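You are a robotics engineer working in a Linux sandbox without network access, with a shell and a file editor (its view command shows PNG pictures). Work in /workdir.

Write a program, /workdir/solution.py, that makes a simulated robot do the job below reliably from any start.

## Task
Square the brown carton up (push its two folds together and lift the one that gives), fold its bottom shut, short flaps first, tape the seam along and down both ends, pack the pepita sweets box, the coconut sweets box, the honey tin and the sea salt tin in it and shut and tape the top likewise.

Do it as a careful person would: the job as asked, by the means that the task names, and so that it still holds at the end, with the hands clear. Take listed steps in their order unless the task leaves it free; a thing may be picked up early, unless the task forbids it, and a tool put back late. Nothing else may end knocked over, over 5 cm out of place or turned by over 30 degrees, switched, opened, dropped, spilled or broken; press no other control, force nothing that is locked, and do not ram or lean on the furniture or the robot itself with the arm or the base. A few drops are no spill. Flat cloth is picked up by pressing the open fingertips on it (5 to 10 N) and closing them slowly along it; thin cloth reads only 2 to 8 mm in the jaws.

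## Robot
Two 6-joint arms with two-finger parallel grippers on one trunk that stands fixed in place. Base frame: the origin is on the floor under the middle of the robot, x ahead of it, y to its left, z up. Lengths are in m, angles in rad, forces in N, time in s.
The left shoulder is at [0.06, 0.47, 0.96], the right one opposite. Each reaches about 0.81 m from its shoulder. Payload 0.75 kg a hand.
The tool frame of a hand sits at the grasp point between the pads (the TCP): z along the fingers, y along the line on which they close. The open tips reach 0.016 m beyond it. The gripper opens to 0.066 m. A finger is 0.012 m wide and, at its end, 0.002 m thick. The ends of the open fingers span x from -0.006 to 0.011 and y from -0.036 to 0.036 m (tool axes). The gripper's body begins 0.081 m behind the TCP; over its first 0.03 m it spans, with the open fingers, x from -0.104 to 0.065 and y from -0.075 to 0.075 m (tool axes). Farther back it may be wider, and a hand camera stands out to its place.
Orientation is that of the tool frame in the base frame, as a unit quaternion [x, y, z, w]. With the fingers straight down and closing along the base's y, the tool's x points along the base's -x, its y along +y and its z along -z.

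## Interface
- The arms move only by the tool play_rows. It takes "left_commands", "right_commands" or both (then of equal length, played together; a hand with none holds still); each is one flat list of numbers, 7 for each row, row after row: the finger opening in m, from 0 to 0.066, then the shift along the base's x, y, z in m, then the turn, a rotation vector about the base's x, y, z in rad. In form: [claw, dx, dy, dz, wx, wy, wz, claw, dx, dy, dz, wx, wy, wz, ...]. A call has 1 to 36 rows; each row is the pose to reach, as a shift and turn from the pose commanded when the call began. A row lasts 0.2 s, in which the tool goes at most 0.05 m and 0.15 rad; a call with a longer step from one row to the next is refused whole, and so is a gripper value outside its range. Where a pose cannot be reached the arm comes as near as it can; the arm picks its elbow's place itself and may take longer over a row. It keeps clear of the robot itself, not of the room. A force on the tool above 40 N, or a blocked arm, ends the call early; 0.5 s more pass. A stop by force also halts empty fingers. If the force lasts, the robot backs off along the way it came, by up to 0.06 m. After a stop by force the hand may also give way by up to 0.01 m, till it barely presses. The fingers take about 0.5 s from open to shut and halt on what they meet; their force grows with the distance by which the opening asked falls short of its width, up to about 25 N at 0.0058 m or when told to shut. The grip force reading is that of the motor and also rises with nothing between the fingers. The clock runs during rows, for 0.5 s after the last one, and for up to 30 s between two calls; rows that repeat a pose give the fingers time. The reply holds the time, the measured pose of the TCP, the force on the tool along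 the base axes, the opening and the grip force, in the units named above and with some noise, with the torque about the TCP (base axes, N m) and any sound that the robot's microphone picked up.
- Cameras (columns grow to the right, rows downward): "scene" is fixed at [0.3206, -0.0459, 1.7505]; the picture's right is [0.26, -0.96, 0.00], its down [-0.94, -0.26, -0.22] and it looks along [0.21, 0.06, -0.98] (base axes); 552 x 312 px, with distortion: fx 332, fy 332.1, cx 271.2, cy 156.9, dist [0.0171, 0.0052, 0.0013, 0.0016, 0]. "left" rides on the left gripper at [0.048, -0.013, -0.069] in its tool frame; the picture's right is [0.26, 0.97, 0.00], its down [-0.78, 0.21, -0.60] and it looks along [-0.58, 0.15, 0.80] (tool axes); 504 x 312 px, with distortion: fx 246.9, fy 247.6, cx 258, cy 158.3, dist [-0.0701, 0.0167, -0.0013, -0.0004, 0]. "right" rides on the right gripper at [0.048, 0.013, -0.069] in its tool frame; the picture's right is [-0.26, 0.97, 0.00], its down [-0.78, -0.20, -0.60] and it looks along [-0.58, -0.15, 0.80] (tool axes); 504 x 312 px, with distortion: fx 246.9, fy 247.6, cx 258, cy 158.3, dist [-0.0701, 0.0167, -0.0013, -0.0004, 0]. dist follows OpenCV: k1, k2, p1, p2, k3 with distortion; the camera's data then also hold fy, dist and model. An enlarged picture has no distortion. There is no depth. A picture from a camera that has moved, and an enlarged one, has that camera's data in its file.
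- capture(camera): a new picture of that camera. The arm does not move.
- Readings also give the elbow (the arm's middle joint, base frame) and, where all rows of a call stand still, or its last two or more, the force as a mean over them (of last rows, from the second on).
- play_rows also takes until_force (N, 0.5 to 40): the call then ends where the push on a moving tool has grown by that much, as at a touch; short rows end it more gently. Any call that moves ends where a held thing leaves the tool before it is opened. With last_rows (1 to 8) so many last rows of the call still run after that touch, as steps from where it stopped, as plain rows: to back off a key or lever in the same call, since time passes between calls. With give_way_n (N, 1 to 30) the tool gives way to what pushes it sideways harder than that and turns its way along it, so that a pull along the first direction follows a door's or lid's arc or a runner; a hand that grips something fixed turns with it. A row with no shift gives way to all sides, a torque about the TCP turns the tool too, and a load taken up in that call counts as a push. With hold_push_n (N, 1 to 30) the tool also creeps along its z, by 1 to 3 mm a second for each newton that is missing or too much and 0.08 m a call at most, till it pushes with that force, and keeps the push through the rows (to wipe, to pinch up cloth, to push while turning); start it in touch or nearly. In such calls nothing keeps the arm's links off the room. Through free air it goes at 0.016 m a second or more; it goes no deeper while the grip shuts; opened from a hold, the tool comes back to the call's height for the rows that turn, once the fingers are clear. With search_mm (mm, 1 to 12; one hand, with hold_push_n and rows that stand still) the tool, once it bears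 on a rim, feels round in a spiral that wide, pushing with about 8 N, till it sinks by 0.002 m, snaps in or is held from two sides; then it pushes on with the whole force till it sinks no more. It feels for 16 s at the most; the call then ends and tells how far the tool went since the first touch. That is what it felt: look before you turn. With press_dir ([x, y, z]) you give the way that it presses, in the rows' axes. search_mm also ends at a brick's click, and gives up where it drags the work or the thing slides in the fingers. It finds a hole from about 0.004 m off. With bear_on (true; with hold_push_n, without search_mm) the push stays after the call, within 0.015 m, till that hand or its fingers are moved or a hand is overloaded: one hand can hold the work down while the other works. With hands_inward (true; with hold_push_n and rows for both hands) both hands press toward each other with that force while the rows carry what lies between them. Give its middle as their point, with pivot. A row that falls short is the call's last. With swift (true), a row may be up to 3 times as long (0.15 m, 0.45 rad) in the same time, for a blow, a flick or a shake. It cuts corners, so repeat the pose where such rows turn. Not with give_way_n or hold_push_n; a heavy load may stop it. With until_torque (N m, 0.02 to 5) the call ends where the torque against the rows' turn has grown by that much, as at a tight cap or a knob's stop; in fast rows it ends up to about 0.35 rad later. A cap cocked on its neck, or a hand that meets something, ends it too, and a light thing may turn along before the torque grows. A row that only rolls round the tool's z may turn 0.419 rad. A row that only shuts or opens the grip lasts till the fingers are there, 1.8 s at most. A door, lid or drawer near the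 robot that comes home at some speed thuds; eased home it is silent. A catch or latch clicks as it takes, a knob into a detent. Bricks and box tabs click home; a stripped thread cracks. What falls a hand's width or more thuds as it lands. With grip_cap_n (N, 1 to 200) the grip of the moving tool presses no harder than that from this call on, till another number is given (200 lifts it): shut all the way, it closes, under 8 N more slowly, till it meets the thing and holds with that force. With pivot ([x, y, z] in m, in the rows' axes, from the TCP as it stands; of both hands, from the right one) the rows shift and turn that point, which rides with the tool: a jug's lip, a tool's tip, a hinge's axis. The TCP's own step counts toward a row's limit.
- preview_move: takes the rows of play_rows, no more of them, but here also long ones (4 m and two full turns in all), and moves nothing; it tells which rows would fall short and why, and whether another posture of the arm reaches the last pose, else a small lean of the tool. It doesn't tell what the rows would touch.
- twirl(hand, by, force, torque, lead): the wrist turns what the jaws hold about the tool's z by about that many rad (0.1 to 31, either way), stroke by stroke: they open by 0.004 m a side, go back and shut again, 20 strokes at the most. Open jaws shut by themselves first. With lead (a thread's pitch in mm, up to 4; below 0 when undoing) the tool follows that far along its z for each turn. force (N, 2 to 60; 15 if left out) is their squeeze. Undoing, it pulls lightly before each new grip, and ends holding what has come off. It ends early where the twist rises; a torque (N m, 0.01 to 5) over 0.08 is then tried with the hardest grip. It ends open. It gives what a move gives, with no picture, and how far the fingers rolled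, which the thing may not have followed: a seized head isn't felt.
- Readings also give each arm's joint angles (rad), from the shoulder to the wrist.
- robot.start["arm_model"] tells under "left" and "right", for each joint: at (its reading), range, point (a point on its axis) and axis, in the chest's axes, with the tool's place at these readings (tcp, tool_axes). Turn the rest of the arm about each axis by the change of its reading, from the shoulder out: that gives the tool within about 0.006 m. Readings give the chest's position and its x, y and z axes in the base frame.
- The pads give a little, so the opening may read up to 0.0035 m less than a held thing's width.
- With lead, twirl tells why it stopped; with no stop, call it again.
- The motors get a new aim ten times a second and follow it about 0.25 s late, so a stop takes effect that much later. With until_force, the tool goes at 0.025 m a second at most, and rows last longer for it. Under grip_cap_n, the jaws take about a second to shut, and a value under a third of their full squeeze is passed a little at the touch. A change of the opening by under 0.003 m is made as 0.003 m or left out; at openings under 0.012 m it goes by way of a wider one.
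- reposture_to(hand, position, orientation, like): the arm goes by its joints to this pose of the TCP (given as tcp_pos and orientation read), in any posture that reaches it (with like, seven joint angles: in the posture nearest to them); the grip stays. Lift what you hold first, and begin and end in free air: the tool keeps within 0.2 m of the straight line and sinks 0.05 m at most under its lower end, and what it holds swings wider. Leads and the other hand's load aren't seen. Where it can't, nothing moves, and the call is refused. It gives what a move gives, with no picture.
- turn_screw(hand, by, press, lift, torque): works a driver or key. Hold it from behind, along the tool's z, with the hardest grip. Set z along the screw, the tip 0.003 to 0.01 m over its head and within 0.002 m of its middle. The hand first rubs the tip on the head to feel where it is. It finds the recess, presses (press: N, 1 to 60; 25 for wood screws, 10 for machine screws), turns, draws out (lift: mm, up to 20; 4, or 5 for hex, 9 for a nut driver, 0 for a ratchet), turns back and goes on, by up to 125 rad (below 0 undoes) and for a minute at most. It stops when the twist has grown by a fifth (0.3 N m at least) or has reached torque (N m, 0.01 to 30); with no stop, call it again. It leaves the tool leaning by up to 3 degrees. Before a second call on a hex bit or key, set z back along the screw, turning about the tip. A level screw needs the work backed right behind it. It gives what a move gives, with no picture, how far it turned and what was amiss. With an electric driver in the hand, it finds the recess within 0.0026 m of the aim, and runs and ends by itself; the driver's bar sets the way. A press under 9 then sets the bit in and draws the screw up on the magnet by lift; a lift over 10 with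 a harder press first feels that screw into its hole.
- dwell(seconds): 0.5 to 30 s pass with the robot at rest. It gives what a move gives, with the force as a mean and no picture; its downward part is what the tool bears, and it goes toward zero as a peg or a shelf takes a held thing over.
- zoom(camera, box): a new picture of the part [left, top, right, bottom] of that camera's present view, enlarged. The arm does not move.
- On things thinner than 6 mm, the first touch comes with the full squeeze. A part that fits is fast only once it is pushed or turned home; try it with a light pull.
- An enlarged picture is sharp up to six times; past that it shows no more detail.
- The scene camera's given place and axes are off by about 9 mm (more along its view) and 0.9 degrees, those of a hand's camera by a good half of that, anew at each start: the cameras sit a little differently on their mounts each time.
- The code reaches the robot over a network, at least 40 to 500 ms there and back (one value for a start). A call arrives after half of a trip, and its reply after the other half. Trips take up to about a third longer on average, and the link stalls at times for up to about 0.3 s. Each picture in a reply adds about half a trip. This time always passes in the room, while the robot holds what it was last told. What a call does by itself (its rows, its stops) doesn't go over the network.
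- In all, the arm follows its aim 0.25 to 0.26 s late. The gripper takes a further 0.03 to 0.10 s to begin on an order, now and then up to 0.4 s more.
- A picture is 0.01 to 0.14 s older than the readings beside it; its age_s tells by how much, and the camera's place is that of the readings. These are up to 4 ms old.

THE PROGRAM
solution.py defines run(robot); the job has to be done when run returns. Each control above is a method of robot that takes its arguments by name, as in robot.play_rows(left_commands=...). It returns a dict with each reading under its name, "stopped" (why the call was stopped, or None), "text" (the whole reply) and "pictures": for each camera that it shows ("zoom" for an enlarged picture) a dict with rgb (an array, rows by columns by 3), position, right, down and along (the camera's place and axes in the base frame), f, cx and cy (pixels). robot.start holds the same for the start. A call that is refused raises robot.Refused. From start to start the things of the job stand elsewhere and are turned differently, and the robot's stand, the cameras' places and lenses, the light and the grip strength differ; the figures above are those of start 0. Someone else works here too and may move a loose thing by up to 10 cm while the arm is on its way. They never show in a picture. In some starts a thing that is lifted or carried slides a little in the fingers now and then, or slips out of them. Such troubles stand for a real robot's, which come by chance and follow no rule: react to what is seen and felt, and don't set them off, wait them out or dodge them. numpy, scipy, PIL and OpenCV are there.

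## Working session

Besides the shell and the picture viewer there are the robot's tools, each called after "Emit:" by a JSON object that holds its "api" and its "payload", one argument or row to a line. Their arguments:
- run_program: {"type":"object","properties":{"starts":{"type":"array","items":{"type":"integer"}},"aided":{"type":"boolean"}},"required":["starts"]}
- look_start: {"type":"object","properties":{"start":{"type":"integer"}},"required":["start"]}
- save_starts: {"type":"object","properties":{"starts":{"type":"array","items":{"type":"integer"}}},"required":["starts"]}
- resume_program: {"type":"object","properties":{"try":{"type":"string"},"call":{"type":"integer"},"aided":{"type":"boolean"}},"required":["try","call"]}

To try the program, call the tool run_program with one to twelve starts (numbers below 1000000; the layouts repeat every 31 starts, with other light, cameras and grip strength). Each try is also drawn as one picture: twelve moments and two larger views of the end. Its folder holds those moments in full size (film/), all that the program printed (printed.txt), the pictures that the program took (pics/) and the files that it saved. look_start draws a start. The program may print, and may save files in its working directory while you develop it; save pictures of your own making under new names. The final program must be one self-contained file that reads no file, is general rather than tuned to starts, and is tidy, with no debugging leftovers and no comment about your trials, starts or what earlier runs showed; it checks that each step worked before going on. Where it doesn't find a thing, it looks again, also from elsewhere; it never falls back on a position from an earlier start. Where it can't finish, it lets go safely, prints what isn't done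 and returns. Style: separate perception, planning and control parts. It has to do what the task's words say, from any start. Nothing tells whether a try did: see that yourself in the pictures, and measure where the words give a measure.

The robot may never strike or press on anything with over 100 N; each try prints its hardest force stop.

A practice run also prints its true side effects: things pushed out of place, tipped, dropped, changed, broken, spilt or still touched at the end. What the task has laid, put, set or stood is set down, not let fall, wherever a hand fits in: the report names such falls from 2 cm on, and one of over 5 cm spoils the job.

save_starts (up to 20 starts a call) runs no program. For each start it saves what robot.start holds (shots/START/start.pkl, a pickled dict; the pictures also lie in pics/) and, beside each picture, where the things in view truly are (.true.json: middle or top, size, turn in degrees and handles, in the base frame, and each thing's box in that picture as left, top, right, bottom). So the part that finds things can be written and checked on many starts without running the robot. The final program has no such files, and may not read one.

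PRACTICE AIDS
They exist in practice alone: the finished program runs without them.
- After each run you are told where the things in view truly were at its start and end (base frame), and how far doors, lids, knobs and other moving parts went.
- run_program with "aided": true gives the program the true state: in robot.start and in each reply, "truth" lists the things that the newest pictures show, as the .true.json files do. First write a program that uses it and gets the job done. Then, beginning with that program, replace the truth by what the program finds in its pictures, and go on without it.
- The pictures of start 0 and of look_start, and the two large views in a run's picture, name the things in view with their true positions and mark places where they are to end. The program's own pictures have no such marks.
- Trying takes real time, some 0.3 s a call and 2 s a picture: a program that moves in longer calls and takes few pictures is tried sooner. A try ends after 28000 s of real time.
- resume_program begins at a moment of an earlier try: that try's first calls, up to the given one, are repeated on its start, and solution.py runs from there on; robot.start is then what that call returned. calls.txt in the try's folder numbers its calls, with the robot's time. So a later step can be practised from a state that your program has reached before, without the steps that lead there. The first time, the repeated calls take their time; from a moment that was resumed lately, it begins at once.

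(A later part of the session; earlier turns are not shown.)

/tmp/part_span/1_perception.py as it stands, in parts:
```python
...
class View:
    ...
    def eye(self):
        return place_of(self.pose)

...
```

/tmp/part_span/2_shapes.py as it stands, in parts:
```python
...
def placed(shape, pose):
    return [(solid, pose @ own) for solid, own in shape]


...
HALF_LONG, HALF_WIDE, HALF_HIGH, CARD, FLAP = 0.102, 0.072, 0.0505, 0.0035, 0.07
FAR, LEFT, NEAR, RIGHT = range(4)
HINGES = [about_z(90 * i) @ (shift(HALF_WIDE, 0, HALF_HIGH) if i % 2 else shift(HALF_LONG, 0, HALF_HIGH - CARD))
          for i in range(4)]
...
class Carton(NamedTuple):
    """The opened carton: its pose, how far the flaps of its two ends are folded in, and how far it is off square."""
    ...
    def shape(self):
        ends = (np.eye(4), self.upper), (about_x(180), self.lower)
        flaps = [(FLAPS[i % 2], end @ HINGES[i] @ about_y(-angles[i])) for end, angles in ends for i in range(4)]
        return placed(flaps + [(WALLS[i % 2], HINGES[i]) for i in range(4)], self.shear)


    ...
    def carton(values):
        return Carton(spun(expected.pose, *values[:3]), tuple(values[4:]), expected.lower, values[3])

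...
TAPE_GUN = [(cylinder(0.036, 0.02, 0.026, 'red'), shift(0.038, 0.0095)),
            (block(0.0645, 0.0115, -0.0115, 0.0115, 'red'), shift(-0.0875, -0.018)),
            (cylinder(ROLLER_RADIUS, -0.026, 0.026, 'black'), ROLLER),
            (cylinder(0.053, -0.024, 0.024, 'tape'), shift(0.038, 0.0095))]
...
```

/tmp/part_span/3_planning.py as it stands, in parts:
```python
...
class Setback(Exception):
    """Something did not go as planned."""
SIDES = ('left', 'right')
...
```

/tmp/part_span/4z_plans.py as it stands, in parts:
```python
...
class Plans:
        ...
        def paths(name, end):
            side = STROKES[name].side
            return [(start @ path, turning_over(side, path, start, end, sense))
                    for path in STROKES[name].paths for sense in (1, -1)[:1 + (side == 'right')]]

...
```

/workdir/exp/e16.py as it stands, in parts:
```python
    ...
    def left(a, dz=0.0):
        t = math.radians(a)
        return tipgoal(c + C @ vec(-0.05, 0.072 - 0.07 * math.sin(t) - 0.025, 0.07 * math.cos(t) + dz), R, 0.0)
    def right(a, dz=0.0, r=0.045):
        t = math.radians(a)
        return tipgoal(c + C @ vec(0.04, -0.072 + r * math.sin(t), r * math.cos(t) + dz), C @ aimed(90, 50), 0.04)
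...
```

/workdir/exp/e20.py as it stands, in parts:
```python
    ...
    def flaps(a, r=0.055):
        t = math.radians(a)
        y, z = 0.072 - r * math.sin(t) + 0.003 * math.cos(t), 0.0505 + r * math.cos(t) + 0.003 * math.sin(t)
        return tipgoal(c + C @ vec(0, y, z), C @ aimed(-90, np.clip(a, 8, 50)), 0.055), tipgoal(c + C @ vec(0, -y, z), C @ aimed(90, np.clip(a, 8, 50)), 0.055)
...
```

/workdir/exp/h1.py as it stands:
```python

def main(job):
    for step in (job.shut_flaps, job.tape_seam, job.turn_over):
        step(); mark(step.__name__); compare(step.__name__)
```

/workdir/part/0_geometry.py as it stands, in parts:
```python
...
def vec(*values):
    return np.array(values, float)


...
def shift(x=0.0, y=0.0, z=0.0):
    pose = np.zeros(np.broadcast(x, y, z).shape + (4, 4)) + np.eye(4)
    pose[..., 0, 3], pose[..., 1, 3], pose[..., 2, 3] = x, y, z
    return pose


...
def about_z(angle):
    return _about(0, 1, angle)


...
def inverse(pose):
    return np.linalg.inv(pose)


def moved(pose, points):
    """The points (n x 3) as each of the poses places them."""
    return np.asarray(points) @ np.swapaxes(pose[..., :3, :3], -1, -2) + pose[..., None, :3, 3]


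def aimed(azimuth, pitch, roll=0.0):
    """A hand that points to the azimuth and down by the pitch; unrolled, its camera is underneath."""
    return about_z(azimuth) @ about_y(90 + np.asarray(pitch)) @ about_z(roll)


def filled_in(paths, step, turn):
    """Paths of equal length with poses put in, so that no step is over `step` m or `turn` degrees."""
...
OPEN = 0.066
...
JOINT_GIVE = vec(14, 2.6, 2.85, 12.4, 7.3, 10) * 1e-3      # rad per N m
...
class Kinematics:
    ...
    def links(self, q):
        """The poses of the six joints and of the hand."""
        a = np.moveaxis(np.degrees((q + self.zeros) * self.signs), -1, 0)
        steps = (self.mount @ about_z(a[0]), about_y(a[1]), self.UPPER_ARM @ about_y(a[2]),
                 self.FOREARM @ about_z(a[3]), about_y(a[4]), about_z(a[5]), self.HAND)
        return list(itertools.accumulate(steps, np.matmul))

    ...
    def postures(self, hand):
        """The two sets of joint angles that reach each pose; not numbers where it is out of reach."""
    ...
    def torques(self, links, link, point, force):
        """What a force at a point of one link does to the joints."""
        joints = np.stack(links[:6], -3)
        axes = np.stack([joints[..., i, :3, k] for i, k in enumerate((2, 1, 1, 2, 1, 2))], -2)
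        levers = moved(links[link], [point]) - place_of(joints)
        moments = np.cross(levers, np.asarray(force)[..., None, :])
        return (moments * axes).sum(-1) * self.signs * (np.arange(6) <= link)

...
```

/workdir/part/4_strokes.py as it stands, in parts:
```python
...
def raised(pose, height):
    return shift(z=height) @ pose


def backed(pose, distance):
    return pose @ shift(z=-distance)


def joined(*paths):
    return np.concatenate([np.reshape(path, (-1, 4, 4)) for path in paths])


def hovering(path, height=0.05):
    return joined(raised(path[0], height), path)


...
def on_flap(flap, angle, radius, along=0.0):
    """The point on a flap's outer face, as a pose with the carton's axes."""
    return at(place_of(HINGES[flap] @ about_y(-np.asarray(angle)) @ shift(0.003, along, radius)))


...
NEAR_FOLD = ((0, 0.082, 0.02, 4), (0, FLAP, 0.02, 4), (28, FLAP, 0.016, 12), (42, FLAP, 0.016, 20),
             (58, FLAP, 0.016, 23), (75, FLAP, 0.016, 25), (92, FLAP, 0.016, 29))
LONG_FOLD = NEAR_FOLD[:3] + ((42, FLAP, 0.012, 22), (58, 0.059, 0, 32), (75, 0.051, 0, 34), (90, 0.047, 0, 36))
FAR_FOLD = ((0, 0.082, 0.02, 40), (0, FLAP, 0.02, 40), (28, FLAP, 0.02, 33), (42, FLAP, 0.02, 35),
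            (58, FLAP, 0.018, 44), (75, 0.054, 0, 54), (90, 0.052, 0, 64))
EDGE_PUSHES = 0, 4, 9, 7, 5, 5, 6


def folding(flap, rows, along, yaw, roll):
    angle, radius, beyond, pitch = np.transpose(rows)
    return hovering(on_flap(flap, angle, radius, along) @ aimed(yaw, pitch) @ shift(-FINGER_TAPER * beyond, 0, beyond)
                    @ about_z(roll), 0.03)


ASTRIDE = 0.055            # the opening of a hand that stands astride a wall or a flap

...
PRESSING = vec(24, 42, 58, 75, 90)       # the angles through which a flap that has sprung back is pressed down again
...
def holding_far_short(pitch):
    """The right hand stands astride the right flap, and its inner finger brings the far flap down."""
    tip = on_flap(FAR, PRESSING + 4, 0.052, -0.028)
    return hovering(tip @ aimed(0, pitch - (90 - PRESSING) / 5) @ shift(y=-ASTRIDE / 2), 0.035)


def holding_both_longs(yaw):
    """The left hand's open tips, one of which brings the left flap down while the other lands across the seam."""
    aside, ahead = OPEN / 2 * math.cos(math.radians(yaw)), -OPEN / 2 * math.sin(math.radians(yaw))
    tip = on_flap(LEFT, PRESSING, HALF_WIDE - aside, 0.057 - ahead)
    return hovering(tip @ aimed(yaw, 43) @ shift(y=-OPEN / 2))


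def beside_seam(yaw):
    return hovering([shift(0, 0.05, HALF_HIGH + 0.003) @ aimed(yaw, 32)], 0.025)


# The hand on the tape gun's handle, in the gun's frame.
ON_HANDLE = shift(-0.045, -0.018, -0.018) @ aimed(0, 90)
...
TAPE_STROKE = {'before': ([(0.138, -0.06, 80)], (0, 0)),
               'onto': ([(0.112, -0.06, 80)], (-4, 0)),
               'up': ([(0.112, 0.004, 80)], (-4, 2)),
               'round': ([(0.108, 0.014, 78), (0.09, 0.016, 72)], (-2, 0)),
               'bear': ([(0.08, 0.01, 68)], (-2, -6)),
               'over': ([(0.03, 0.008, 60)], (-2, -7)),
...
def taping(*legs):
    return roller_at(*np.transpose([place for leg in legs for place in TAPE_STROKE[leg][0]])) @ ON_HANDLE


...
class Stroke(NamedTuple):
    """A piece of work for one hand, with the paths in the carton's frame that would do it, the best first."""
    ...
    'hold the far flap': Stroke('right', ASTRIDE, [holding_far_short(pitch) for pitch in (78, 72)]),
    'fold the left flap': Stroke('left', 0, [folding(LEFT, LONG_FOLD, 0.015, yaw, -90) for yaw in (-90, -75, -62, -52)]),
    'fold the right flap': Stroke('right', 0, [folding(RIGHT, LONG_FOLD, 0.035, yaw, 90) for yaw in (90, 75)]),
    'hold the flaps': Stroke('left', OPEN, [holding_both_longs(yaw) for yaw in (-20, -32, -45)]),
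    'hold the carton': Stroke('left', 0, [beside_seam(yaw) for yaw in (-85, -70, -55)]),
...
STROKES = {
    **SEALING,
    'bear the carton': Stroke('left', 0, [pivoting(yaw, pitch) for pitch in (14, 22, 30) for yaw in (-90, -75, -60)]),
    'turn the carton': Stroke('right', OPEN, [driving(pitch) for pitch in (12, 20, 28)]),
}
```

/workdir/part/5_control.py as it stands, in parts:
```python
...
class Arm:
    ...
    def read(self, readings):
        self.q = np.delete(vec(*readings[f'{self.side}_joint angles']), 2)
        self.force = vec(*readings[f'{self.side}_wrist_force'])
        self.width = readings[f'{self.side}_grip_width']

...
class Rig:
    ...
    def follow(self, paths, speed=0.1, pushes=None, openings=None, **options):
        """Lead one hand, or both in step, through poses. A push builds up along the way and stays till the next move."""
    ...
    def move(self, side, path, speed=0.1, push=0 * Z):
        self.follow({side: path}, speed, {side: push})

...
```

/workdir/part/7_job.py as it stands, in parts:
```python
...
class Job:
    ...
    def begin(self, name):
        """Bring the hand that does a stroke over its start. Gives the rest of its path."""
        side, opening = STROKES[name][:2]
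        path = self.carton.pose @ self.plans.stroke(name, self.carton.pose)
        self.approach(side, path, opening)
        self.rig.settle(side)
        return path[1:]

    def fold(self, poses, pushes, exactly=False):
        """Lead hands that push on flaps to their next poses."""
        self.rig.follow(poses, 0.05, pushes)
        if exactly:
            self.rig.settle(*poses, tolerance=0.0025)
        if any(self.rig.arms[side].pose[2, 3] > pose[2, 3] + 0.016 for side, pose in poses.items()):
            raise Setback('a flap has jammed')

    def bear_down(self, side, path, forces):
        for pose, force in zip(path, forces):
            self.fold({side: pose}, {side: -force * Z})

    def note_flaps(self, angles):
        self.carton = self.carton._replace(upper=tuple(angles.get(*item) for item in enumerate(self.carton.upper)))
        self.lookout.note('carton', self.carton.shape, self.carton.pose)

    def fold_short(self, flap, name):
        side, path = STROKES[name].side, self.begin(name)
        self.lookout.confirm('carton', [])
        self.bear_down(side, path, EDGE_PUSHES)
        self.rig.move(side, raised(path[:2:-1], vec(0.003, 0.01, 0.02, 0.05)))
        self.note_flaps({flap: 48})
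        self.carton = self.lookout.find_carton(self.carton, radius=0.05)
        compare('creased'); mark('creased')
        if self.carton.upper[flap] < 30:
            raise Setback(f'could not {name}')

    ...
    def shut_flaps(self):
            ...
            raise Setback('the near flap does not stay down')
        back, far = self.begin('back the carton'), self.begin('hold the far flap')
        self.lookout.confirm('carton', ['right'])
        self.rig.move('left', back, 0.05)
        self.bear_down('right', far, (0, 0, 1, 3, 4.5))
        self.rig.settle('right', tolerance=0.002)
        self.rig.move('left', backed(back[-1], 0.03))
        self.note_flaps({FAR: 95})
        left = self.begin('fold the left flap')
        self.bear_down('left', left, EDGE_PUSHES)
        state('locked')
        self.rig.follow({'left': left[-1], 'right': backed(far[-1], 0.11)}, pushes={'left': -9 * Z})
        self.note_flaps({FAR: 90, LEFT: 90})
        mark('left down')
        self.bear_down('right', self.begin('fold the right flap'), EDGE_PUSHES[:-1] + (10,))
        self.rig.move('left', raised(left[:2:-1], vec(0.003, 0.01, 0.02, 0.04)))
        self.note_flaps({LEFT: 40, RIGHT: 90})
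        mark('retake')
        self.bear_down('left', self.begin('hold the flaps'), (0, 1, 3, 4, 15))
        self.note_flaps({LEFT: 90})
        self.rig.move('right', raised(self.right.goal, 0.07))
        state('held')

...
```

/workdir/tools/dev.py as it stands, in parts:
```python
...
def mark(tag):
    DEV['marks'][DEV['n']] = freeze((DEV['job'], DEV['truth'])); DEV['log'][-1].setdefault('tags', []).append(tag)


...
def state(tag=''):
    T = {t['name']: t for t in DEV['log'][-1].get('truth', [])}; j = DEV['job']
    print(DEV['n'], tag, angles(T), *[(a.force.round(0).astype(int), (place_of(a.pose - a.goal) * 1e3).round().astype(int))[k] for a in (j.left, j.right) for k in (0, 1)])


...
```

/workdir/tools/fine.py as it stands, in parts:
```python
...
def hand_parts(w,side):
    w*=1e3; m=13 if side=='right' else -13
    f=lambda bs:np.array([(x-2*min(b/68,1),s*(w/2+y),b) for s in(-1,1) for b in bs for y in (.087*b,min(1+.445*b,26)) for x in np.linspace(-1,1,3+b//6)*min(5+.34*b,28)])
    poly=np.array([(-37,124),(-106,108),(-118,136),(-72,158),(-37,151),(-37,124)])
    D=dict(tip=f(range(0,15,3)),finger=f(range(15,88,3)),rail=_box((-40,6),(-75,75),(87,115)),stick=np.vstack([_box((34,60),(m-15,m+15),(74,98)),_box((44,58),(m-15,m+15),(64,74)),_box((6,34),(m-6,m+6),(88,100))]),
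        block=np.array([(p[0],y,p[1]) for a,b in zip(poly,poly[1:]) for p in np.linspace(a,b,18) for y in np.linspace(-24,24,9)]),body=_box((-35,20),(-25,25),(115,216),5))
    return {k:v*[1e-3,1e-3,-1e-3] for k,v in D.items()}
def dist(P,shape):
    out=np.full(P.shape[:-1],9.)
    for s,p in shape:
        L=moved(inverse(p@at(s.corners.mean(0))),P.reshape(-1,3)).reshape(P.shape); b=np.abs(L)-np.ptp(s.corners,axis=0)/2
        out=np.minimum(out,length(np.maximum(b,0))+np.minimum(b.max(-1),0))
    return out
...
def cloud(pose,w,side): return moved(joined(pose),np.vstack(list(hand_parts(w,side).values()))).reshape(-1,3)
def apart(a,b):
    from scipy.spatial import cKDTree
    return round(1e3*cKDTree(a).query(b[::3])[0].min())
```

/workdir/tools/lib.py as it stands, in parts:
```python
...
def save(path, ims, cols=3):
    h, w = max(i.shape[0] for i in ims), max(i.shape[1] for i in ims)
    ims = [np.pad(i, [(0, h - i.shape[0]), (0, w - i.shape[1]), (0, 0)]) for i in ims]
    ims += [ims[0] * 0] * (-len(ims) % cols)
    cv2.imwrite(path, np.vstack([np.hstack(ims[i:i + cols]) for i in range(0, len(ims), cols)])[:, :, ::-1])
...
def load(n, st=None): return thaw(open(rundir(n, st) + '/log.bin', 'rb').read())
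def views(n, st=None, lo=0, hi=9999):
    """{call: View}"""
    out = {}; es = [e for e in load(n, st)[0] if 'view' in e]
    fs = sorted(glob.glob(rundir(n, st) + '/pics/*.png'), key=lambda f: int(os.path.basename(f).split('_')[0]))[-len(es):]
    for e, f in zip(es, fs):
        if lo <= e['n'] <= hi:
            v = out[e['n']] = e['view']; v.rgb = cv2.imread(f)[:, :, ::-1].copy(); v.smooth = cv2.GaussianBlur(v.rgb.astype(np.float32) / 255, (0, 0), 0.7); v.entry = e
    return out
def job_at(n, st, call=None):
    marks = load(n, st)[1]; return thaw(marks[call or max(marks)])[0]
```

```bash
cd /workdir; tools/trace.py 59 237 254; python3 - <<'E'
exec(open('/workdir/tools/lib.py').read())
im=cv2.imread(sorted(glob.glob('runs/059_start5/film/*'))[-1])[:,:,::-1]; print(im.shape)
f=cv2.imread('runs/059_start5/film.png')[600:,640:,::-1]
h,w=im.shape[:2]
save('/tmp/a.png',[cv2.resize(im[h//4:3*h//4,w//4:3*w//4],(640,400),interpolation=cv2.INTER_CUBIC),f],2)
e=load(59)[0][-1]; j=job_at(59,5)
for s in SIDES: print(s,(inverse(j.carton.pose)@e['arms'][s][1]).round(3)[:3])
E
```

```text
237 [0 0 0 0] LB45 LW88 RB92 L f[-1 3 0] e[-1 0 1] R f[0 1 0] e[0 1 -1]
238 [0 0 0 0] LB45 LW88 RB92 R f[1 1 1] e[1 1 2]
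239 [1 0 0 0] LB53 LW88 RB92 R f[0 -1 1] e[1 -1 0]
240 [1 0 0 0] LB65 LW88 RB92 R f[2 1 2] e[0 1 2]
241 [0 -2 0 -1] LB83 LW88 RB92 R f[0 -2 3] e[0 -2 -1]
242 [0 -2 0 -1] LB95 LW88 RB92 R f[-1 -2 2] e[2 -1 2]
243 [0 -2 0 -1] LB96 LW88 RB92
244 [1 -2 0 0] LB96 LW88 RB92
245 [1 -2 0 0] LB96 LW88 RB92 L f[1 -3 -1] e[-1 -1 -3]
246 [1 -2 0 0] LB96 LW88 RB92 L f[-1 0 -1] e[4 2 -6] R f[0 -2 2] e[0 0 -1]
247 [1 -2 0 0] LB96 LW88 RB92 L f[1 -2 1] e[1 0 -2]
248 [1 -2 0 0] LB96 LW88 RB92 L f[0 0 1] e[-1 1 2]
249 [1 -2 0 0] LB96 LW88 RB92 L f[-1 1 0] e[0 1 -1]
250 [1 -2 0 0] LB96 LW88 RB92 L f[1 -1 1] e[1 0 1]
251 [1 -1 0 0] LB96 LW87 RB92 L f[-1 0 5] e[1 0 2]
252 [1 -3 0 0] FB22 LB96 LW87 RB92 L f[-3 3 10] e[1 1 6]
253 [1 -3 0 0] FB33 LB96 LW87 RB92 L f[-1 1 9] e[0 -3 9]
254 [1 0 0 0] FB33 LB96 LW87 RB92 L f[0 -3 11] e[0 -8 28] R f[1 0 3] e[-1 1 -2]
(400, 640, 3)
left [[-1.     0.016  0.015 -0.014]
 [-0.005  0.49  -0.871  0.016]
 [-0.021 -0.871 -0.49   0.112]]
right [[-0.98  -0.005  0.199  0.049]
 [-0.005  1.     0.001 -0.054]
 [-0.199  0.    -0.98   0.045]]
```

View /tmp/a.png

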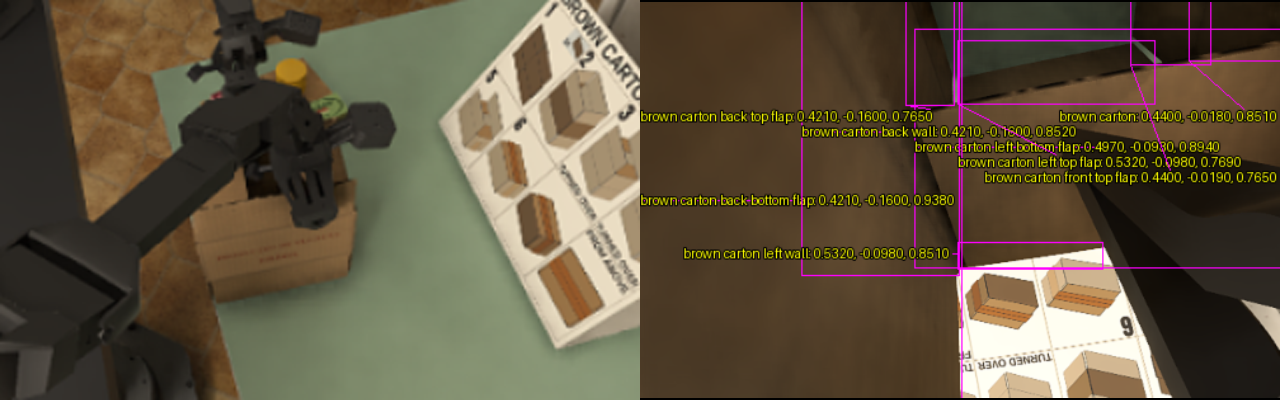

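```bash
cd /workdir; python3 - <<'E'
exec(open('/workdir/tools/fine.py').read())
log=load(59)[0]; j=job_at(59,5); K=j.left.kinematics
for e in log[-5:]:
    g,p,push,o=e['arms']['left']; q=np.delete(vec(*e['left_joint angles']),2); qs=K.postures(g); gq=qs[np.abs(qs-q).sum(1).argmin()]
    L=K.links(q); f=-vec(*e['left_wrist_force'])
    print(e['n'],[k for k in e if k not in log[2]],'q',q.round(2),'err',((q-gq)*1e3).round(),'ff',(K.torques(L,6,(0,0,0),push)*JOINT_GIVE*1e3).round(),'meas',(K.torques(L,6,(0,0,0),f)*JOINT_GIVE*1e3).round(),'F',-f,'T',e['left_ft_torque'])
P={s:inverse(j.carton.pose)@e['arms'][s][1] for s in SIDES}
print(apart(cloud(P['left'],0,'left'),cloud(P['right'],.055,'right')))
sh=Carton(np.eye(4),(96,33,92,0)).shape
for k,v in hand_parts(0,'left').items(): print(k,round(1e3*dist(moved(P['left'],v),sh).min()),end='; ')
E
```

```text
250 ["left joints allow a turn about the tool's z of"] q [ 0.64  0.64  1.5   1.85  1.08 -0.57] err [-1. -1. -4. -4. -1.  3.] ff [-0.  0.  0. -0.  0. -0.] meas [ 6.  1.  1. -3.  1. -0.] F [ 1.3 -0.7  0.7] T [0.07, 0.04, 0.01]
251 ["left joints allow a turn about the tool's z of"] q [ 0.64  0.66  1.5   1.87  1.09 -0.61] err [-1. -3. -1. -1. -2.  1.] ff [ 0.  6.  4. -8. -4. -0.] meas [-7.  7.  5. -8. -6. -0.] F [-0.8 -0.4  4.8] T [0.05, 0.05, 0.04]
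252 ["left joints allow a turn about the tool's z of"] q [ 0.7   0.67  1.39  1.71  0.95 -0.43] err [-4. -5. -3.  5.  7.  1.] ff [  0.  14.  10. -17.  -6.  -0.] meas [ -4.  15.   8. -14. -10.  -0.] F [-2.7  3.1  9.5] T [0.03, 0.11, 0.0]
253 ["left joints allow a turn about the tool's z of"] q [ 0.74  0.68  1.29  1.44  0.85 -0.18] err [ 3. -8. -7.  9. -5.  4.] ff [  0.  12.   8. -13.  -2.  -0.] meas [ -6.  15.  10. -16.  -5.  -0.] F [-1.3  0.8  9.1] T [0.02, 0.11, -0.04]
254 ["left joints allow a turn about the tool's z of", 'tags'] q [0.75 0.66 1.23 1.18 0.84 0.04] err [  6. -25. -24.  22.  -1.   6.] ff [ 0.  8.  6. -9.  0. -0.] meas [-10.  19.  14. -22.   1.  -0.] F [ 0.4 -2.6 11.3] T [0.05, 0.15, -0.05]
23
tip 5; finger 3; rail 67; stick 48; block 93; body 98; 
```

```bash
cd /workdir; python3 - <<'E'
p='part/4_strokes.py'; s=open(p).read()
a=s.index('LONG_FOLD = '); b=s.index('\n',a)+1
s=s[:a]+"LONG_FOLD = NEAR_FOLD[:5] + ((76, FLAP, 0.014, 26), (90, 0.054, 0, 33))\n"+s[b:]
s=s.replace("EDGE_PUSHES = 0, 4, 9, 7, 5, 5, 6\n","""SHORT_PUSHES = np.outer((0, 4, 9, 7, 5, 5, 6), -Z)
LONG_PUSHES = np.outer((0, 5, 11, 9, 8, 7, 8), -Z) + np.outer((0, 0, 2, 2, 1.5, 1, 0), -X)      # in the hinge's axes
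""")
a=s.index('def holding_both_longs'); b=s.index('def beside_seam')
s=s[:a]+'''ACROSS_SEAM = 0.032        # the opening of a hand that holds both long flaps


def holding_both_longs(yaw):
    """The left hand's open tips, one of which brings the left flap down while the other lands across the seam."""
    ahead, aside, _ = moved(about_z(yaw), [ACROSS_SEAM / 2 * Y])[0]
    tip = on_flap(LEFT, PRESSING, HALF_WIDE - aside, 0.057 - ahead)
    return hovering(tip @ aimed(yaw, 43) @ shift(y=-ACROSS_SEAM / 2))


'''+s[b:]
s=s.replace("Stroke('left', OPEN, [holding_both","Stroke('left', ACROSS_SEAM, [holding_both")
open(p,'w').write(s)
p='part/7_job.py'; s=open(p).read()
a=s.index('    def fold(self'); b=s.index('    def note_flaps')
s=s[:a]+'''    def bear_down(self, side, path, pushes):
        """Lead a hand that pushes on a flap through its poses, harder where it lags behind."""
        for pose, push in zip(path, pushes):
            for effort in (1, 1.35):
                self.rig.move(side, pose, 0.05, effort * (push if np.ndim(push) else -push * Z))
                lag = self.rig.arms[side].pose[2, 3] - pose[2, 3]
                if lag < 0.007:
                    break
            if lag > 0.016:
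                raise Setback('a flap has jammed')

    def fold_long(self, flap, name):
        path = self.begin(name)
        self.bear_down(STROKES[name].side, path, LONG_PUSHES @ (self.carton.pose @ HINGES[flap])[:3, :3].T)
        self.note_flaps({flap: 90})
        return path

'''+s[b:]
s=s.replace("self.bear_down(side, path, EDGE_PUSHES)","self.bear_down(side, path, SHORT_PUSHES)")
a=s.index("        left = self.begin('fold the left flap')"); b=s.index("        self.rig.move('left', raised(left[:2:-1]")
s=s[:a]+'''        left = self.fold_long(LEFT, 'fold the left flap')
        state('locked')
        self.rig.move('right', backed(far[-1], 0.11))
        self.note_flaps({FAR: 90})
        mark('left down')
        self.fold_long(RIGHT, 'fold the right flap')
'''+s[b:]
s=s.replace("self.note_flaps({LEFT: 40, RIGHT: 90})","self.note_flaps({LEFT: 40})").replace("(0, 1, 3, 4, 15))","(0, 1, 3, 5, 14))")
open(p,'w').write(s)
E
cat > /tmp/a.py <<'E'
exec(open('/workdir/tools/fine.py').read())
R=holding_far_short(72)
for yaw in (-90,-75,-62,-52):
    L=folding(LEFT, LONG_FOLD, 0.015, yaw, -90)
    print(yaw,[apart(cloud(l,0,'left'),cloud(R[-1],ASTRIDE,'right')) for l in L],[apart(cloud(L[-1],0,'left'),cloud(r,0,'right')) for r in STROKES['fold the right flap'].paths[0][3:]])
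E
python3 /tmp/a.py; tools/mk; tools/dry 5 2>&1 | grep -o '^-- [0-9]*\|SETBACK.*\|calls.*\|.*Error.*'; tools/mk exp/h1.py 57/5:203 57/3:228 54:208
```

```text
-90 [42, 41, 43, 27, 18, 15, 13, 31] [77, 61, 47, 38, 54]
-75 [42, 41, 42, 26, 17, 13, 17, 38] [83, 67, 52, 42, 55]
-62 [42, 41, 43, 25, 18, 12, 19, 43] [86, 71, 56, 44, 56]
-52 [42, 41, 42, 25, 17, 11, 21, 47] [88, 73, 57, 45, 57]
-- 5
calls 318 t 598
```

Emit:
{"api": "resume_program", "payload": {
  "try": "057_start5",
  "call": 203,
  "aided": true
}}

```text
start 5: the program ran to its end; ended at 403 s after 67 calls; force stops 0; side effects: pc carton back bottom is still touched; pc carton front bottom is still touched; picture: runs/060_start5/film.png
truly, at the start (base frame, m): brown carton middle [0.459, -0.212, 0.732], turned -96.0 degrees; pepita sweets box middle [0.574, 0.115, 0.753], turned -171.0 degrees; brown carton inside top [0.414, -0.206, 0.803], turned -96.0 degrees; coconut sweets box middle [0.449, 0.184, 0.758], turned -163.0 degrees; honey tin middle [0.551, 0.208, 0.759], turned -167.0 degrees; sea salt tin middle [0.471, 0.09, 0.759], turned -167.0 degrees; brown carton left wall middle [0.462, -0.182, 0.738], turned to 2.0 degrees (shut 90.0, open 0.0); brown carton left bottom flap middle [0.38, -0.172, 0.738], turned to 0.0 degrees (shut 90.0, open 0.0); brown carton front bottom flap middle [0.373, -0.202, 0.732], turned to 0.0 degrees (shut 90.0, open 0.0); brown carton left top flap middle [0.544, -0.191, 0.738], turned to 0.0 degrees (shut 90.0, open 0.0); brown carton front top flap middle [0.544, -0.221, 0.732], turned to 0.0 degrees (shut 90.0, open 0.0); brown carton back wall middle [0.443, -0.351, 0.741], turned to 178.0 degrees (shut 90.0, open 0.0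); brown carton back bottom flap middle [0.357, -0.341, 0.741], turned to 0.0 degrees (shut 90.0, open 0.0); brown carton back top flap middle [0.529, -0.36, 0.741], turned to 0.0 degrees (shut 90.0, open 0.0); parts board middle [0.514, 0.15, 0.734], turned -167.0 degrees; red tape gun middle [0.492, -0.574, 0.759], turned -2.0 degrees
truly, at the end (base frame, m): brown carton middle [0.451, -0.011, 0.851], turned 155.0 degrees; pepita sweets box middle [0.574, 0.115, 0.753], turned -171.0 degrees; brown carton inside top [0.421, -0.076, 0.896], turned 155.0 degrees; coconut sweets box middle [0.449, 0.184, 0.758], turned -163.0 degrees; honey tin middle [0.551, 0.208, 0.759], turned -167.0 degrees; sea salt tin middle [0.471, 0.09, 0.759], turned -167.0 degrees; brown carton front bottom flap middle [0.436, -0.044, 0.902], turned to 90.3 degrees (shut 90.0, open 0.0); brown carton left bottom flap middle [0.48, -0.103, 0.898], turned to 90.0 degrees (shut 90.0, open 0.0); brown carton back bottom flap middle [0.403, -0.109, 0.911], turned to 74.8 degrees (shut 90.0, open 0.0); brown carton right bottom flap middle [0.36, -0.048, 0.897], turned to 92.3 degrees (shut 90.0, open 0.0); brown carton left wall middle [0.512, -0.119, 0.851], turned to 89.0 degrees (shut 90.0, open 0.0); brown carton back wall middle [0.389, -0.141, 0.851], turned to 91.0 degrees (shut 90.0, open 0.0); brown carton right wall middle [0.328, -0.033, 0.851], turned to 89.0 degrees (shut 90.0, open 0.0); brown carton front top flap middle [0.452, -0.01, 0.765], turned to -1.5 degrees (shut 90.0, open 0.0); brown carton back top flap middle [0.39, -0.138, 0.765], turned to 3.7 degrees (shut 90.0, open 0.0); brown carton right top flap middle [0.328, -0.033, 0.769], turned to -0.0 degrees (shut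 90.0, open 0.0)
truly, parts that move: brown carton left wall turns from 90 (shut) to 0 (open) degrees: 2 at the start, 2 to 92.6 on the way, 89 at the end; brown carton left bottom flap turns from 90 (shut) to 0 (open) degrees: 0 at the start, 0 to 95.8 on the way, 90 at the end; brown carton front bottom flap turns from 90 (shut) to 0 (open) degrees: 0 at the start, -0.7 to 90.3 on the way, 90.3 at the end; brown carton left top flap turns from 90 (shut) to 0 (open) degrees: 0 at the start, 0 to 0 on the way, 0 at the end; brown carton front top flap turns from 90 (shut) to 0 (open) degrees: 0 at the start, -1.5 to 3.8 on the way, -1.5 at the end; brown carton back wall turns from 90 (shut) to 0 (open) degrees: 178 at the start, 87.4 to 178 on the way, 91 at the end; brown carton back bottom flap turns from 90 (shut) to 0 (open) degrees: 0 at the start, -1.5 to 74.8 on the way, 74.8 at the end; brown carton back top flap turns from 90 (shut) to 0 (open) degrees: 0 at the start, -1.3 to 3.7 on the way, 3.7 at the end
215 SETBACK stopped in row 3 (right hand): the held thing left the tool; the commanded pose is now the measured one shut_flaps:1762>nip_near_flap:1747>grip
217 nipped 0.0168 LBF=45 LW=87 RBF=154 [ 0  1 -1] [-1  1  0] [ 0 -1 -2] [2 0 3]
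227 t345 nipped carton [ 0.43  -0.091  0.85 ] yaw -4.3 sk 3 fl [ 45  -2 104  -1] | true [ 0.439 -0.019  0.851] 176.0 LBF=45 LW=87 RBF=107
255 locked FBF=90 LBF=96 LW=93 RBF=92 [ 3 -6  3] [-7 -5 -2] [-2  2  3] [-1  6  0]
270 SETBACK a flap has jammed shut_flaps:1777>fold_long:1720>bear_down:1716

calls 270 t 402.5
```

```bash
cd /workdir; tools/trace.py 60 214 220; tools/trace.py 60 248 270
```

```text
214 [0 0 0 0] LB45 LW87 RB123 L f[1 0 0] e[0 1 0] R f[0 -1 2] e[-1 -1 -1]
215 [4 6 1 2] LB45 LW88 RB154 R f[1 0 0] e[-4 2 -1]
216 [8 7 2 2] LB45 LW87 RB154 R f[1 2 -2] e[1 1 1]
217 [11 6 3 3] LB45 LW87 RB154 R f[0 -1 -2] e[2 0 3]
218 [10 6 0 3] LB45 LW87 RB121
219 [7 6 0 3] LB45 LW87 RB107 R f[0 0 -1] e[2 1 8]
220 [7 6 0 3] LB45 LW87 RB107 L f[1 -1 -2] e[0 -2 0]
248 [0 0 0 0] LB95 LW87 RB92 L f[0 0 -1] e[0 0 0] R f[-3 -1 2] e[1 -1 0]
249 [0 0 0 0] LB95 LW87 RB92 L f[0 0 0] e[-1 1 4]
250 [0 0 0 0] LB95 LW87 RB92 L f[0 0 5] e[-1 1 2]
251 [0 -1 0 0] FB24 LB96 LW87 RB92 L f[-2 4 9] e[-1 -1 5]
252 [0 -1 0 0] FB39 LB96 LW87 RB92 L f[0 2 8] e[-1 -2 4]
253 [0 0 0 0] FB56 LB96 LW87 RB92 L f[0 0 7] e[-1 -2 3]
254 [-2 2 0 -1] FB74 LB96 LW88 RB92 L f[0 0 4] e[-2 -2 4] R f[-1 1 2] e[1 1 0]
255 [-4 27 0 -13] FB90 LB96 LW93 RB92 L f[3 -6 3] e[-7 -5 -2] R f[-2 2 3] e[-1 6 0]
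256 [-4 29 0 -13] FB90 FT3 LB90 LW93 RB92 R f[0 0 -1] e[0 1 -2]
257 [-3 29 0 -13] FB90 FT3 LB90 LW93 RB92 L f[0 -3 2] e[-5 -3 -1] R f[1 1 1] e[1 -2 -2]
258 [-3 29 0 -13] FB90 FT3 LB90 LW93 RB92
259 [-3 29 0 -13] FB90 FT3 LB90 LW93 RB92 R f[1 0 -2] e[-2 2 -2]
260 [-3 29 0 -13] FB90 FT3 LB90 LW93 RB92
261 [-3 30 0 -13] FB90 FT3 LB90 LW93 RB92 R f[0 0 1] e[-2 1 4]
262 [-3 30 0 -13] FB90 FT3 LB90 LW93 RB92 R f[0 1 1] e[-2 1 -1]
263 [-3 30 0 -13] KB21 FB90 FT4 LB90 LW93 RB92 R f[0 -3 8] e[4 -2 4]
264 [-3 31 0 -13] KB33 FB90 FT4 LB90 LW92 RB92 R f[1 -2 6] e[7 -4 8]
265 [-3 31 0 -13] KB35 FB90 FT4 LB90 LW92 RB92 L f[0 -2 3] e[-6 -1 -2] R f[3 -1 10] e[5 -1 7]
266 [-3 31 0 -13] KB52 FB90 FT4 LB90 LW89 RB92 R f[2 1 8] e[4 2 7]
267 [-5 27 0 -14] KB71 FB90 LB90 LW89 RB92 L f[0 -4 1] e[-7 -3 -1] R f[1 2 7] e[3 3 8]
268 [-5 27 0 -14] KB72 FB90 LB90 LW89 RB92 R f[1 1 10] e[2 4 7]
269 [-13 18 0 -21] KB74 KT3 FB90 LB90 LW89 RB92 L f[1 -7 1] e[-13 -7 -1] R f[3 8 11] e[-4 17 20]
270 [-14 17 0 -21] KB75 KT4 FB90 LB90 LW89 RB92 R f[1 9 14] e[-5 16 19]
```

```bash
cd /workdir; python3 - <<'E'
p='part/4_strokes.py'; s=open(p).read()
a=s.index('LONG_FOLD = '); b=s.index('\n',a)+1
s=s[:a]+"LONG_FOLD = NEAR_FOLD[:2] + tuple((angle, FLAP, 0.019, pitch) for angle, pitch in ((28, 12), (42, 20), (58, 23), (75, 25), (89, 26)))\n"+s[b:]
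a=s.index('ACROSS_SEAM = '); b=s.index('# The hand on the tape gun')
s=s[:a]+'''def folding_left_long(yaw):
    """The left hand creases the left flap, lets it rise and presses it down again with its tips short of the seam."""
    crease = folding(LEFT, LONG_FOLD, 0.02, yaw, -90)
    return joined(crease, easing_off(crease), on_flap(LEFT, PRESSING, 0.053, 0.02) @ aimed(yaw, 35, -90))


def across_seam(yaw):
    """The left hand's closed fingers lie on both long flaps."""
    return hovering([shift(-0.05, -0.016, HALF_HIGH + 0.003) @ aimed(yaw, 26, -90)], 0.02)


def beside_seam(yaw):
    return hovering([shift(-0.02, 0.046, HALF_HIGH + 0.003) @ aimed(yaw, 30, -90)], 0.02)


'''+s[b:]
s=s.replace('''ASTRIDE = 0.055''','''def easing_off(path):
    """The way back from a fold, on which the flap rises without the tips catching on its edge."""
    return raised(path[:-5:-1], vec(0.003, 0.01, 0.02, 0.035))


ASTRIDE = 0.055''')
s=s.replace("[folding(LEFT, LONG_FOLD, 0.015, yaw, -90) for","[folding_left_long(yaw) for")
s=s.replace("Stroke('left', ACROSS_SEAM, [holding_both_longs(yaw) for yaw in (-20, -32, -45)])","Stroke('left', 0, [across_seam(yaw) for yaw in (-90, -75, -62, -52)])")
s=s.replace("folding(RIGHT, LONG_FOLD, 0.035,","folding(RIGHT, LONG_FOLD, 0.03,")
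open(p,'w').write(s)
p='part/7_job.py'; s=open(p).read()
a=s.index('    def fold_long'); b=s.index('    def note_flaps')
s=s[:a]+'''    def fold_long(self, flap, path):
        self.bear_down(SIDES[flap == RIGHT], path, LONG_PUSHES @ (self.carton.pose @ HINGES[flap])[:3, :3].T)
        self.note_flaps({flap: 90})

'''+s[b:]
s=s.replace("self.rig.move(side, raised(path[:2:-1], vec(0.003, 0.01, 0.02, 0.05)))","self.rig.move(side, easing_off(path))")
a=s.index("        left = self.fold_long(LEFT"); b=s.index("        state('held')")
s=s[:a]+'''        left = self.begin('fold the left flap')
        self.fold_long(LEFT, left)
        self.rig.move('left', left[len(LONG_FOLD):-4], 0.07)
        self.bear_down('left', left[-4:], (0, 2, 4, 7))
        state('locked')
        self.rig.move('right', backed(far[-1], 0.11))
        self.note_flaps({FAR: 90})
        mark('left down')
        self.fold_long(RIGHT, self.begin('fold the right flap'))
        self.rig.follow({'left': raised(left[-1], 0.025), 'right': self.right.goal}, 0.04, {'right': -13 * Z})
        mark('retake')
        self.bear_down('left', self.begin('hold the flaps'), [4])
        self.rig.follow({'left': self.left.goal, 'right': self.right.goal}, pushes={'left': -14 * Z})
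        self.rig.move('right', raised(self.right.goal, 0.06))
'''+s[b:]
open(p,'w').write(s)
E
cat > /tmp/a.py <<'E'
exec(open('/workdir/tools/fine.py').read())
R=holding_far_short(72); Q=STROKES['fold the right flap'].paths[0]
for yaw in (-90,-62):
    L=folding_left_long(yaw)
    print(yaw,[apart(cloud(l,0,'left'),cloud(R[-1],ASTRIDE,'right')) for l in L],[apart(cloud(L[-1],0,'left'),cloud(r,0,'right')) for r in Q[3:]],[apart(cloud(l,0,'left'),cloud(Q[-1],0,'right')) for l in across_seam(yaw)])
    for l,legs in ((across_seam(yaw)[-1],list(TAPE_STROKE)[:6]),(beside_seam(yaw)[-1],list(TAPE_STROKE)[5:])):
        T=filled_in([taping(*legs)],.01,5)[0]; c=cloud(l,0,'left')
        print('  gun',min(round(1e3*dist(c,placed(TAPE_GUN,t@inverse(ON_HANDLE))).min()) for t in T),'hand',apart(c,cloud(T,.023,'right')))
E
python3 /tmp/a.py; tools/mk; tools/dry 5 9 17 2>&1 | grep -o '^-- [0-9]*\|SETBACK.*\|calls.*\|.*Error.*'; tools/mk exp/h1.py 57/5:203 57/3:228 54:208
```

```text
-90 [45, 44, 46, 28, 19, 15, 13, 8, 9, 12, 12, 17, 52, 42, 38, 36, 29] [74, 58, 45, 36, 35] [29, 38]
  gun 5 hand 67
  gun 19 hand 95
-62 [45, 43, 45, 27, 17, 14, 18, 23, 23, 14, 7, 15, 57, 49, 43, 44, 43] [84, 68, 54, 43, 39] [31, 42]
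  gun 24 hand 68
  gun 17 hand 88
-- 5
calls 316 t 585
-- 9
calls 324 t 602
-- 17
calls 328 t 609
```

```bash
cd /workdir; sed -i 's/folding(LEFT, LONG_FOLD, 0.02,/folding(LEFT, LONG_FOLD, 0.04,/; s/on_flap(LEFT, PRESSING, 0.053, 0.02)/on_flap(LEFT, PRESSING, 0.053, 0.04)/; s/shift(-0.05, -0.016, HALF_HIGH/shift(-0.058, -0.016, HALF_HIGH/; s/\[across_seam(yaw) for yaw in (-90, -75, -62, -52)\]/[across_seam(yaw) for yaw in (-72, -62, -52)]/' part/4_strokes.py; sed -i 's/(-90,-62)/(-90,-72,-52)/' /tmp/a.py; python3 /tmp/a.py; tools/mk exp/h1.py 57/5:203 57/3:228 54:208
```

```text
-90 [58, 57, 60, 42, 34, 23, 21, 13, 13, 17, 21, 36, 63, 54, 49, 40, 31] [84, 70, 58, 53, 53] [34, 41]
  gun 5 hand 67
  gun 19 hand 95
-72 [55, 55, 57, 39, 32, 23, 22, 26, 27, 16, 20, 36, 68, 59, 55, 52, 45] [92, 78, 66, 59, 57] [35, 45]
  gun 20 hand 69
  gun 18 hand 91
-52 [55, 55, 57, 39, 29, 23, 22, 31, 29, 16, 22, 34, 69, 61, 56, 54, 58] [98, 84, 71, 62, 59] [37, 47]
  gun 37 hand 71
  gun 17 hand 79
```

Emit:
{"api": "resume_program", "payload": {
  "try": "057_start5",
  "call": 203,
  "aided": true
}}

```text
start 5: the program ran to its end; ended at 570 s after 164 calls; force stops 0; side effects: none; picture: runs/061_start5/film.png
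truly, at the start (base frame, m): brown carton middle [0.459, -0.212, 0.732], turned -96.0 degrees; pepita sweets box middle [0.574, 0.115, 0.753], turned -171.0 degrees; brown carton inside top [0.414, -0.206, 0.803], turned -96.0 degrees; coconut sweets box middle [0.449, 0.184, 0.758], turned -163.0 degrees; honey tin middle [0.551, 0.208, 0.759], turned -167.0 degrees; sea salt tin middle [0.471, 0.09, 0.759], turned -167.0 degrees; brown carton left wall middle [0.462, -0.182, 0.738], turned to 2.0 degrees (shut 90.0, open 0.0); brown carton left bottom flap middle [0.38, -0.172, 0.738], turned to 0.0 degrees (shut 90.0, open 0.0); brown carton front bottom flap middle [0.373, -0.202, 0.732], turned to 0.0 degrees (shut 90.0, open 0.0); brown carton left top flap middle [0.544, -0.191, 0.738], turned to 0.0 degrees (shut 90.0, open 0.0); brown carton front top flap middle [0.544, -0.221, 0.732], turned to 0.0 degrees (shut 90.0, open 0.0); brown carton back wall middle [0.443, -0.351, 0.741], turned to 178.0 degrees (shut 90.0, open 0.0); brown carton back bottom flap middle [0.357, -0.341, 0.741], turned to 0.0 degrees (shut 90.0, open 0.0); brown carton back top flap middle [0.529, -0.36, 0.741], turned to 0.0 degrees (shut 90.0, open 0.0); parts board middle [0.514, 0.15, 0.734], turned -167.0 degrees; red tape gun middle [0.492, -0.574, 0.759], turned -2.0 degrees
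truly, at the end (base frame, m): brown carton middle [0.438, -0.009, 0.782], turned -2.0 degrees; pepita sweets box middle [0.574, 0.115, 0.753], turned -171.0 degrees; brown carton inside top [0.436, -0.081, 0.738], turned -2.0 degrees; coconut sweets box middle [0.449, 0.184, 0.758], turned -163.0 degrees; honey tin middle [0.551, 0.208, 0.759], turned -167.0 degrees; sea salt tin middle [0.471, 0.09, 0.759], turned -167.0 degrees; brown carton left top flap middle [0.337, -0.078, 0.865], turned to 0.0 degrees (shut 90.0, open 0.0); brown carton front top flap middle [0.438, -0.01, 0.869], turned to 1.3 degrees (shut 90.0, open 0.0); brown carton left wall middle [0.337, -0.078, 0.782], turned to 87.3 degrees (shut 90.0, open 0.0); brown carton back top flap middle [0.44, -0.153, 0.869], turned to -0.2 degrees (shut 90.0, open 0.0); brown carton right top flap middle [0.541, -0.085, 0.865], turned to -0.0 degrees (shut 90.0, open 0.0); brown carton left bottom flap middle [0.373, -0.077, 0.736], turned to 90.0 degrees (shut 90.0, open 0.0); brown carton front bottom flap middle [0.437, -0.045, 0.732], turned to 90.3 degrees (shut 90.0, open 0.0); brown carton back wall middle [0.44, -0.153, 0.782], turned to 92.7 degrees (shut 90.0, open 0.0); brown carton back bottom flap middle [0.441, -0.117, 0.732], turned to 90.3 degrees (shut 90.0, open 0.0); brown carton right wall middle [0.541, -0.085, 0.782], turned to 87.3 degrees (shut 90.0, open 0.0)
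truly, parts that move: brown carton left wall turns from 90 (shut) to 0 (open) degrees: 2 at the start, 2 to 87.6 on the way, 87.3 at the end; brown carton left bottom flap turns from 90 (shut) to 0 (open) degrees: 0 at the start, 0 to 98 on the way, 90 at the end; brown carton front bottom flap turns from 90 (shut) to 0 (open) degrees: 0 at the start, -0.7 to 90.6 on the way, 90.3 at the end; brown carton left top flap turns from 90 (shut) to 0 (open) degrees: 0 at the start, 0 to 0 on the way, 0 at the end; brown carton front top flap turns from 90 (shut) to 0 (open) degrees: 0 at the start, 0 to 3.7 on the way, 1.3 at the end; brown carton back wall turns from 90 (shut) to 0 (open) degrees: 178 at the start, 92.4 to 178 on the way, 92.7 at the end; brown carton back bottom flap turns from 90 (shut) to 0 (open) degrees: 0 at the start, 0 to 90.4 on the way, 90.3 at the end; brown carton back top flap turns from 90 (shut) to 0 (open) degrees: 0 at the start, -0.4 to 1.6 on the way, -0.2 at the end
214 SETBACK stopped in row 2 (right hand): the held thing left the tool; the commanded pose is now the measured one shut_flaps:1766>nip_near_flap:1751>grip
216 nipped 0.0169 LBF=45 LW=88 RBF=154 [ 1 -1  0] [-1  1  0] [ 0  1 -2] [2 1 2]
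226 t344 nipped carton [ 0.43  -0.089  0.85 ] yaw -5.1 sk 2 fl [45 -2 91  0] | true [ 0.439 -0.017  0.851] 175.0 LBF=45 LW=88 RBF=92
261 locked FBF=90 LBF=98 LW=87 RBF=92 [-1  2  7] [2 1 0] [ 0 -1  3] [-1  2 -2]
280 held KBF=90 FBF=89 LBF=90 LW=87 RBF=92 [ 1  0 11] [-2 -1  1] [ 0  0 -1] [-1  0 -3]
280 t412 shut_flaps carton [ 0.43  -0.089  0.85 ] yaw -5.1 sk 2 fl [90 90 91 90] | true [ 0.439 -0.017  0.851] 175.0 KBF=90 FBF=89 LBF=90 LW=87 RBF=92
284 t416 before tape carton [ 0.43  -0.089  0.85 ] yaw -5.4 sk 3 fl [90 91 90 90] | true [ 0.439 -0.017  0.851] 175.0 KBF=90 FBF=89 LBF=90 LW=87 RBF=92
303 hoisted 0.0217 KBF=90 FBF=89 LBF=90 LW=87 RBF=92 [ 0 -1 12] [-2  0  1] [-2 -2 -3] [ 0  0 -1]
onto  [ 7.  0. -5.] [-0.  2. -6.]; up  [ 4. -1. -6.] [-2.  3. -4.]; round  [ 4.  2. -1.] [-4.  6.  1.]; bear rip [3. 1. 3.] [-3.  3.  5.]; over rip, rip [2. 1. 3.] [-4.  3.  6.]; 317 anchored KBF=90 FBF=90 FTF=2 LBF=90 LW=87 RBF=92 [ 0 -2 10] [2 2 2] [2 1 2] [-6  4  5]
along rip, rip, rip, rip [1. 1. 0.] [-6.  2.  1.]; beyond  [ 0.  0. -2.] [-2.  1. -5.]; against rip [-5. -1. -3.] [-0. -0. -8.]; down  [-3.  0. -2.] [ 4. -1. -3.]; cut  [-7.  1.  1.] [-11.   5.   5.]; off snap [ 0.  0. -6.] [-1.  0. -4.]; 341 t523 tape_seam carton [ 0.436 -0.083  0.85 ] yaw -2.7 sk 3 fl [87 96 89 89] | true [ 0.442 -0.01   0.851] 177.0 KBF=90 FBF=90 FTF=1 LBF=90 LW=87 RBF=92
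351 squeezed KBF=90 FBF=90 FTF=1 LBF=90 LW=87 RBF=92 [ 0 10  1] [ 3  2 -1] [ -1 -11   1] [ 4 -2  1]
353 turned KBF=90 FBF=90 FTF=1 LBF=90 LW=87 RBF=90 [-1 11  3] [-1  1  2] [ -2 -10   3] [ 2 -2  2]
367 t570 turn_over carton [ 0.439 -0.082  0.783] yaw -2.2 sk -2 fl [0 1 0 0] | true [ 0.438 -0.009  0.782] -2.0 KBF=90 FBF=90 FTF=1 LBF=90 LW=87 RBF=90
calls 367 t 570.1
```

```bash
cd /workdir; cp -r part /tmp/part_061; python3 - <<'E'
exec(open('/workdir/tools/lib.py').read())
V=views(61,5,300)
print([(n,v.camera) for n,v in V.items()])
save('/tmp/a.png',[cv2.resize(v.rgb,(480,290)) for v in V.values()],4)
E
```

```text
[(305, 'right'), (310, 'right'), (319, 'right'), (323, 'right'), (325, 'right'), (337, 'left'), (340, 'right'), (341, 'scene'), (349, 'scene'), (361, 'left'), (366, 'right'), (367, 'scene')]
```

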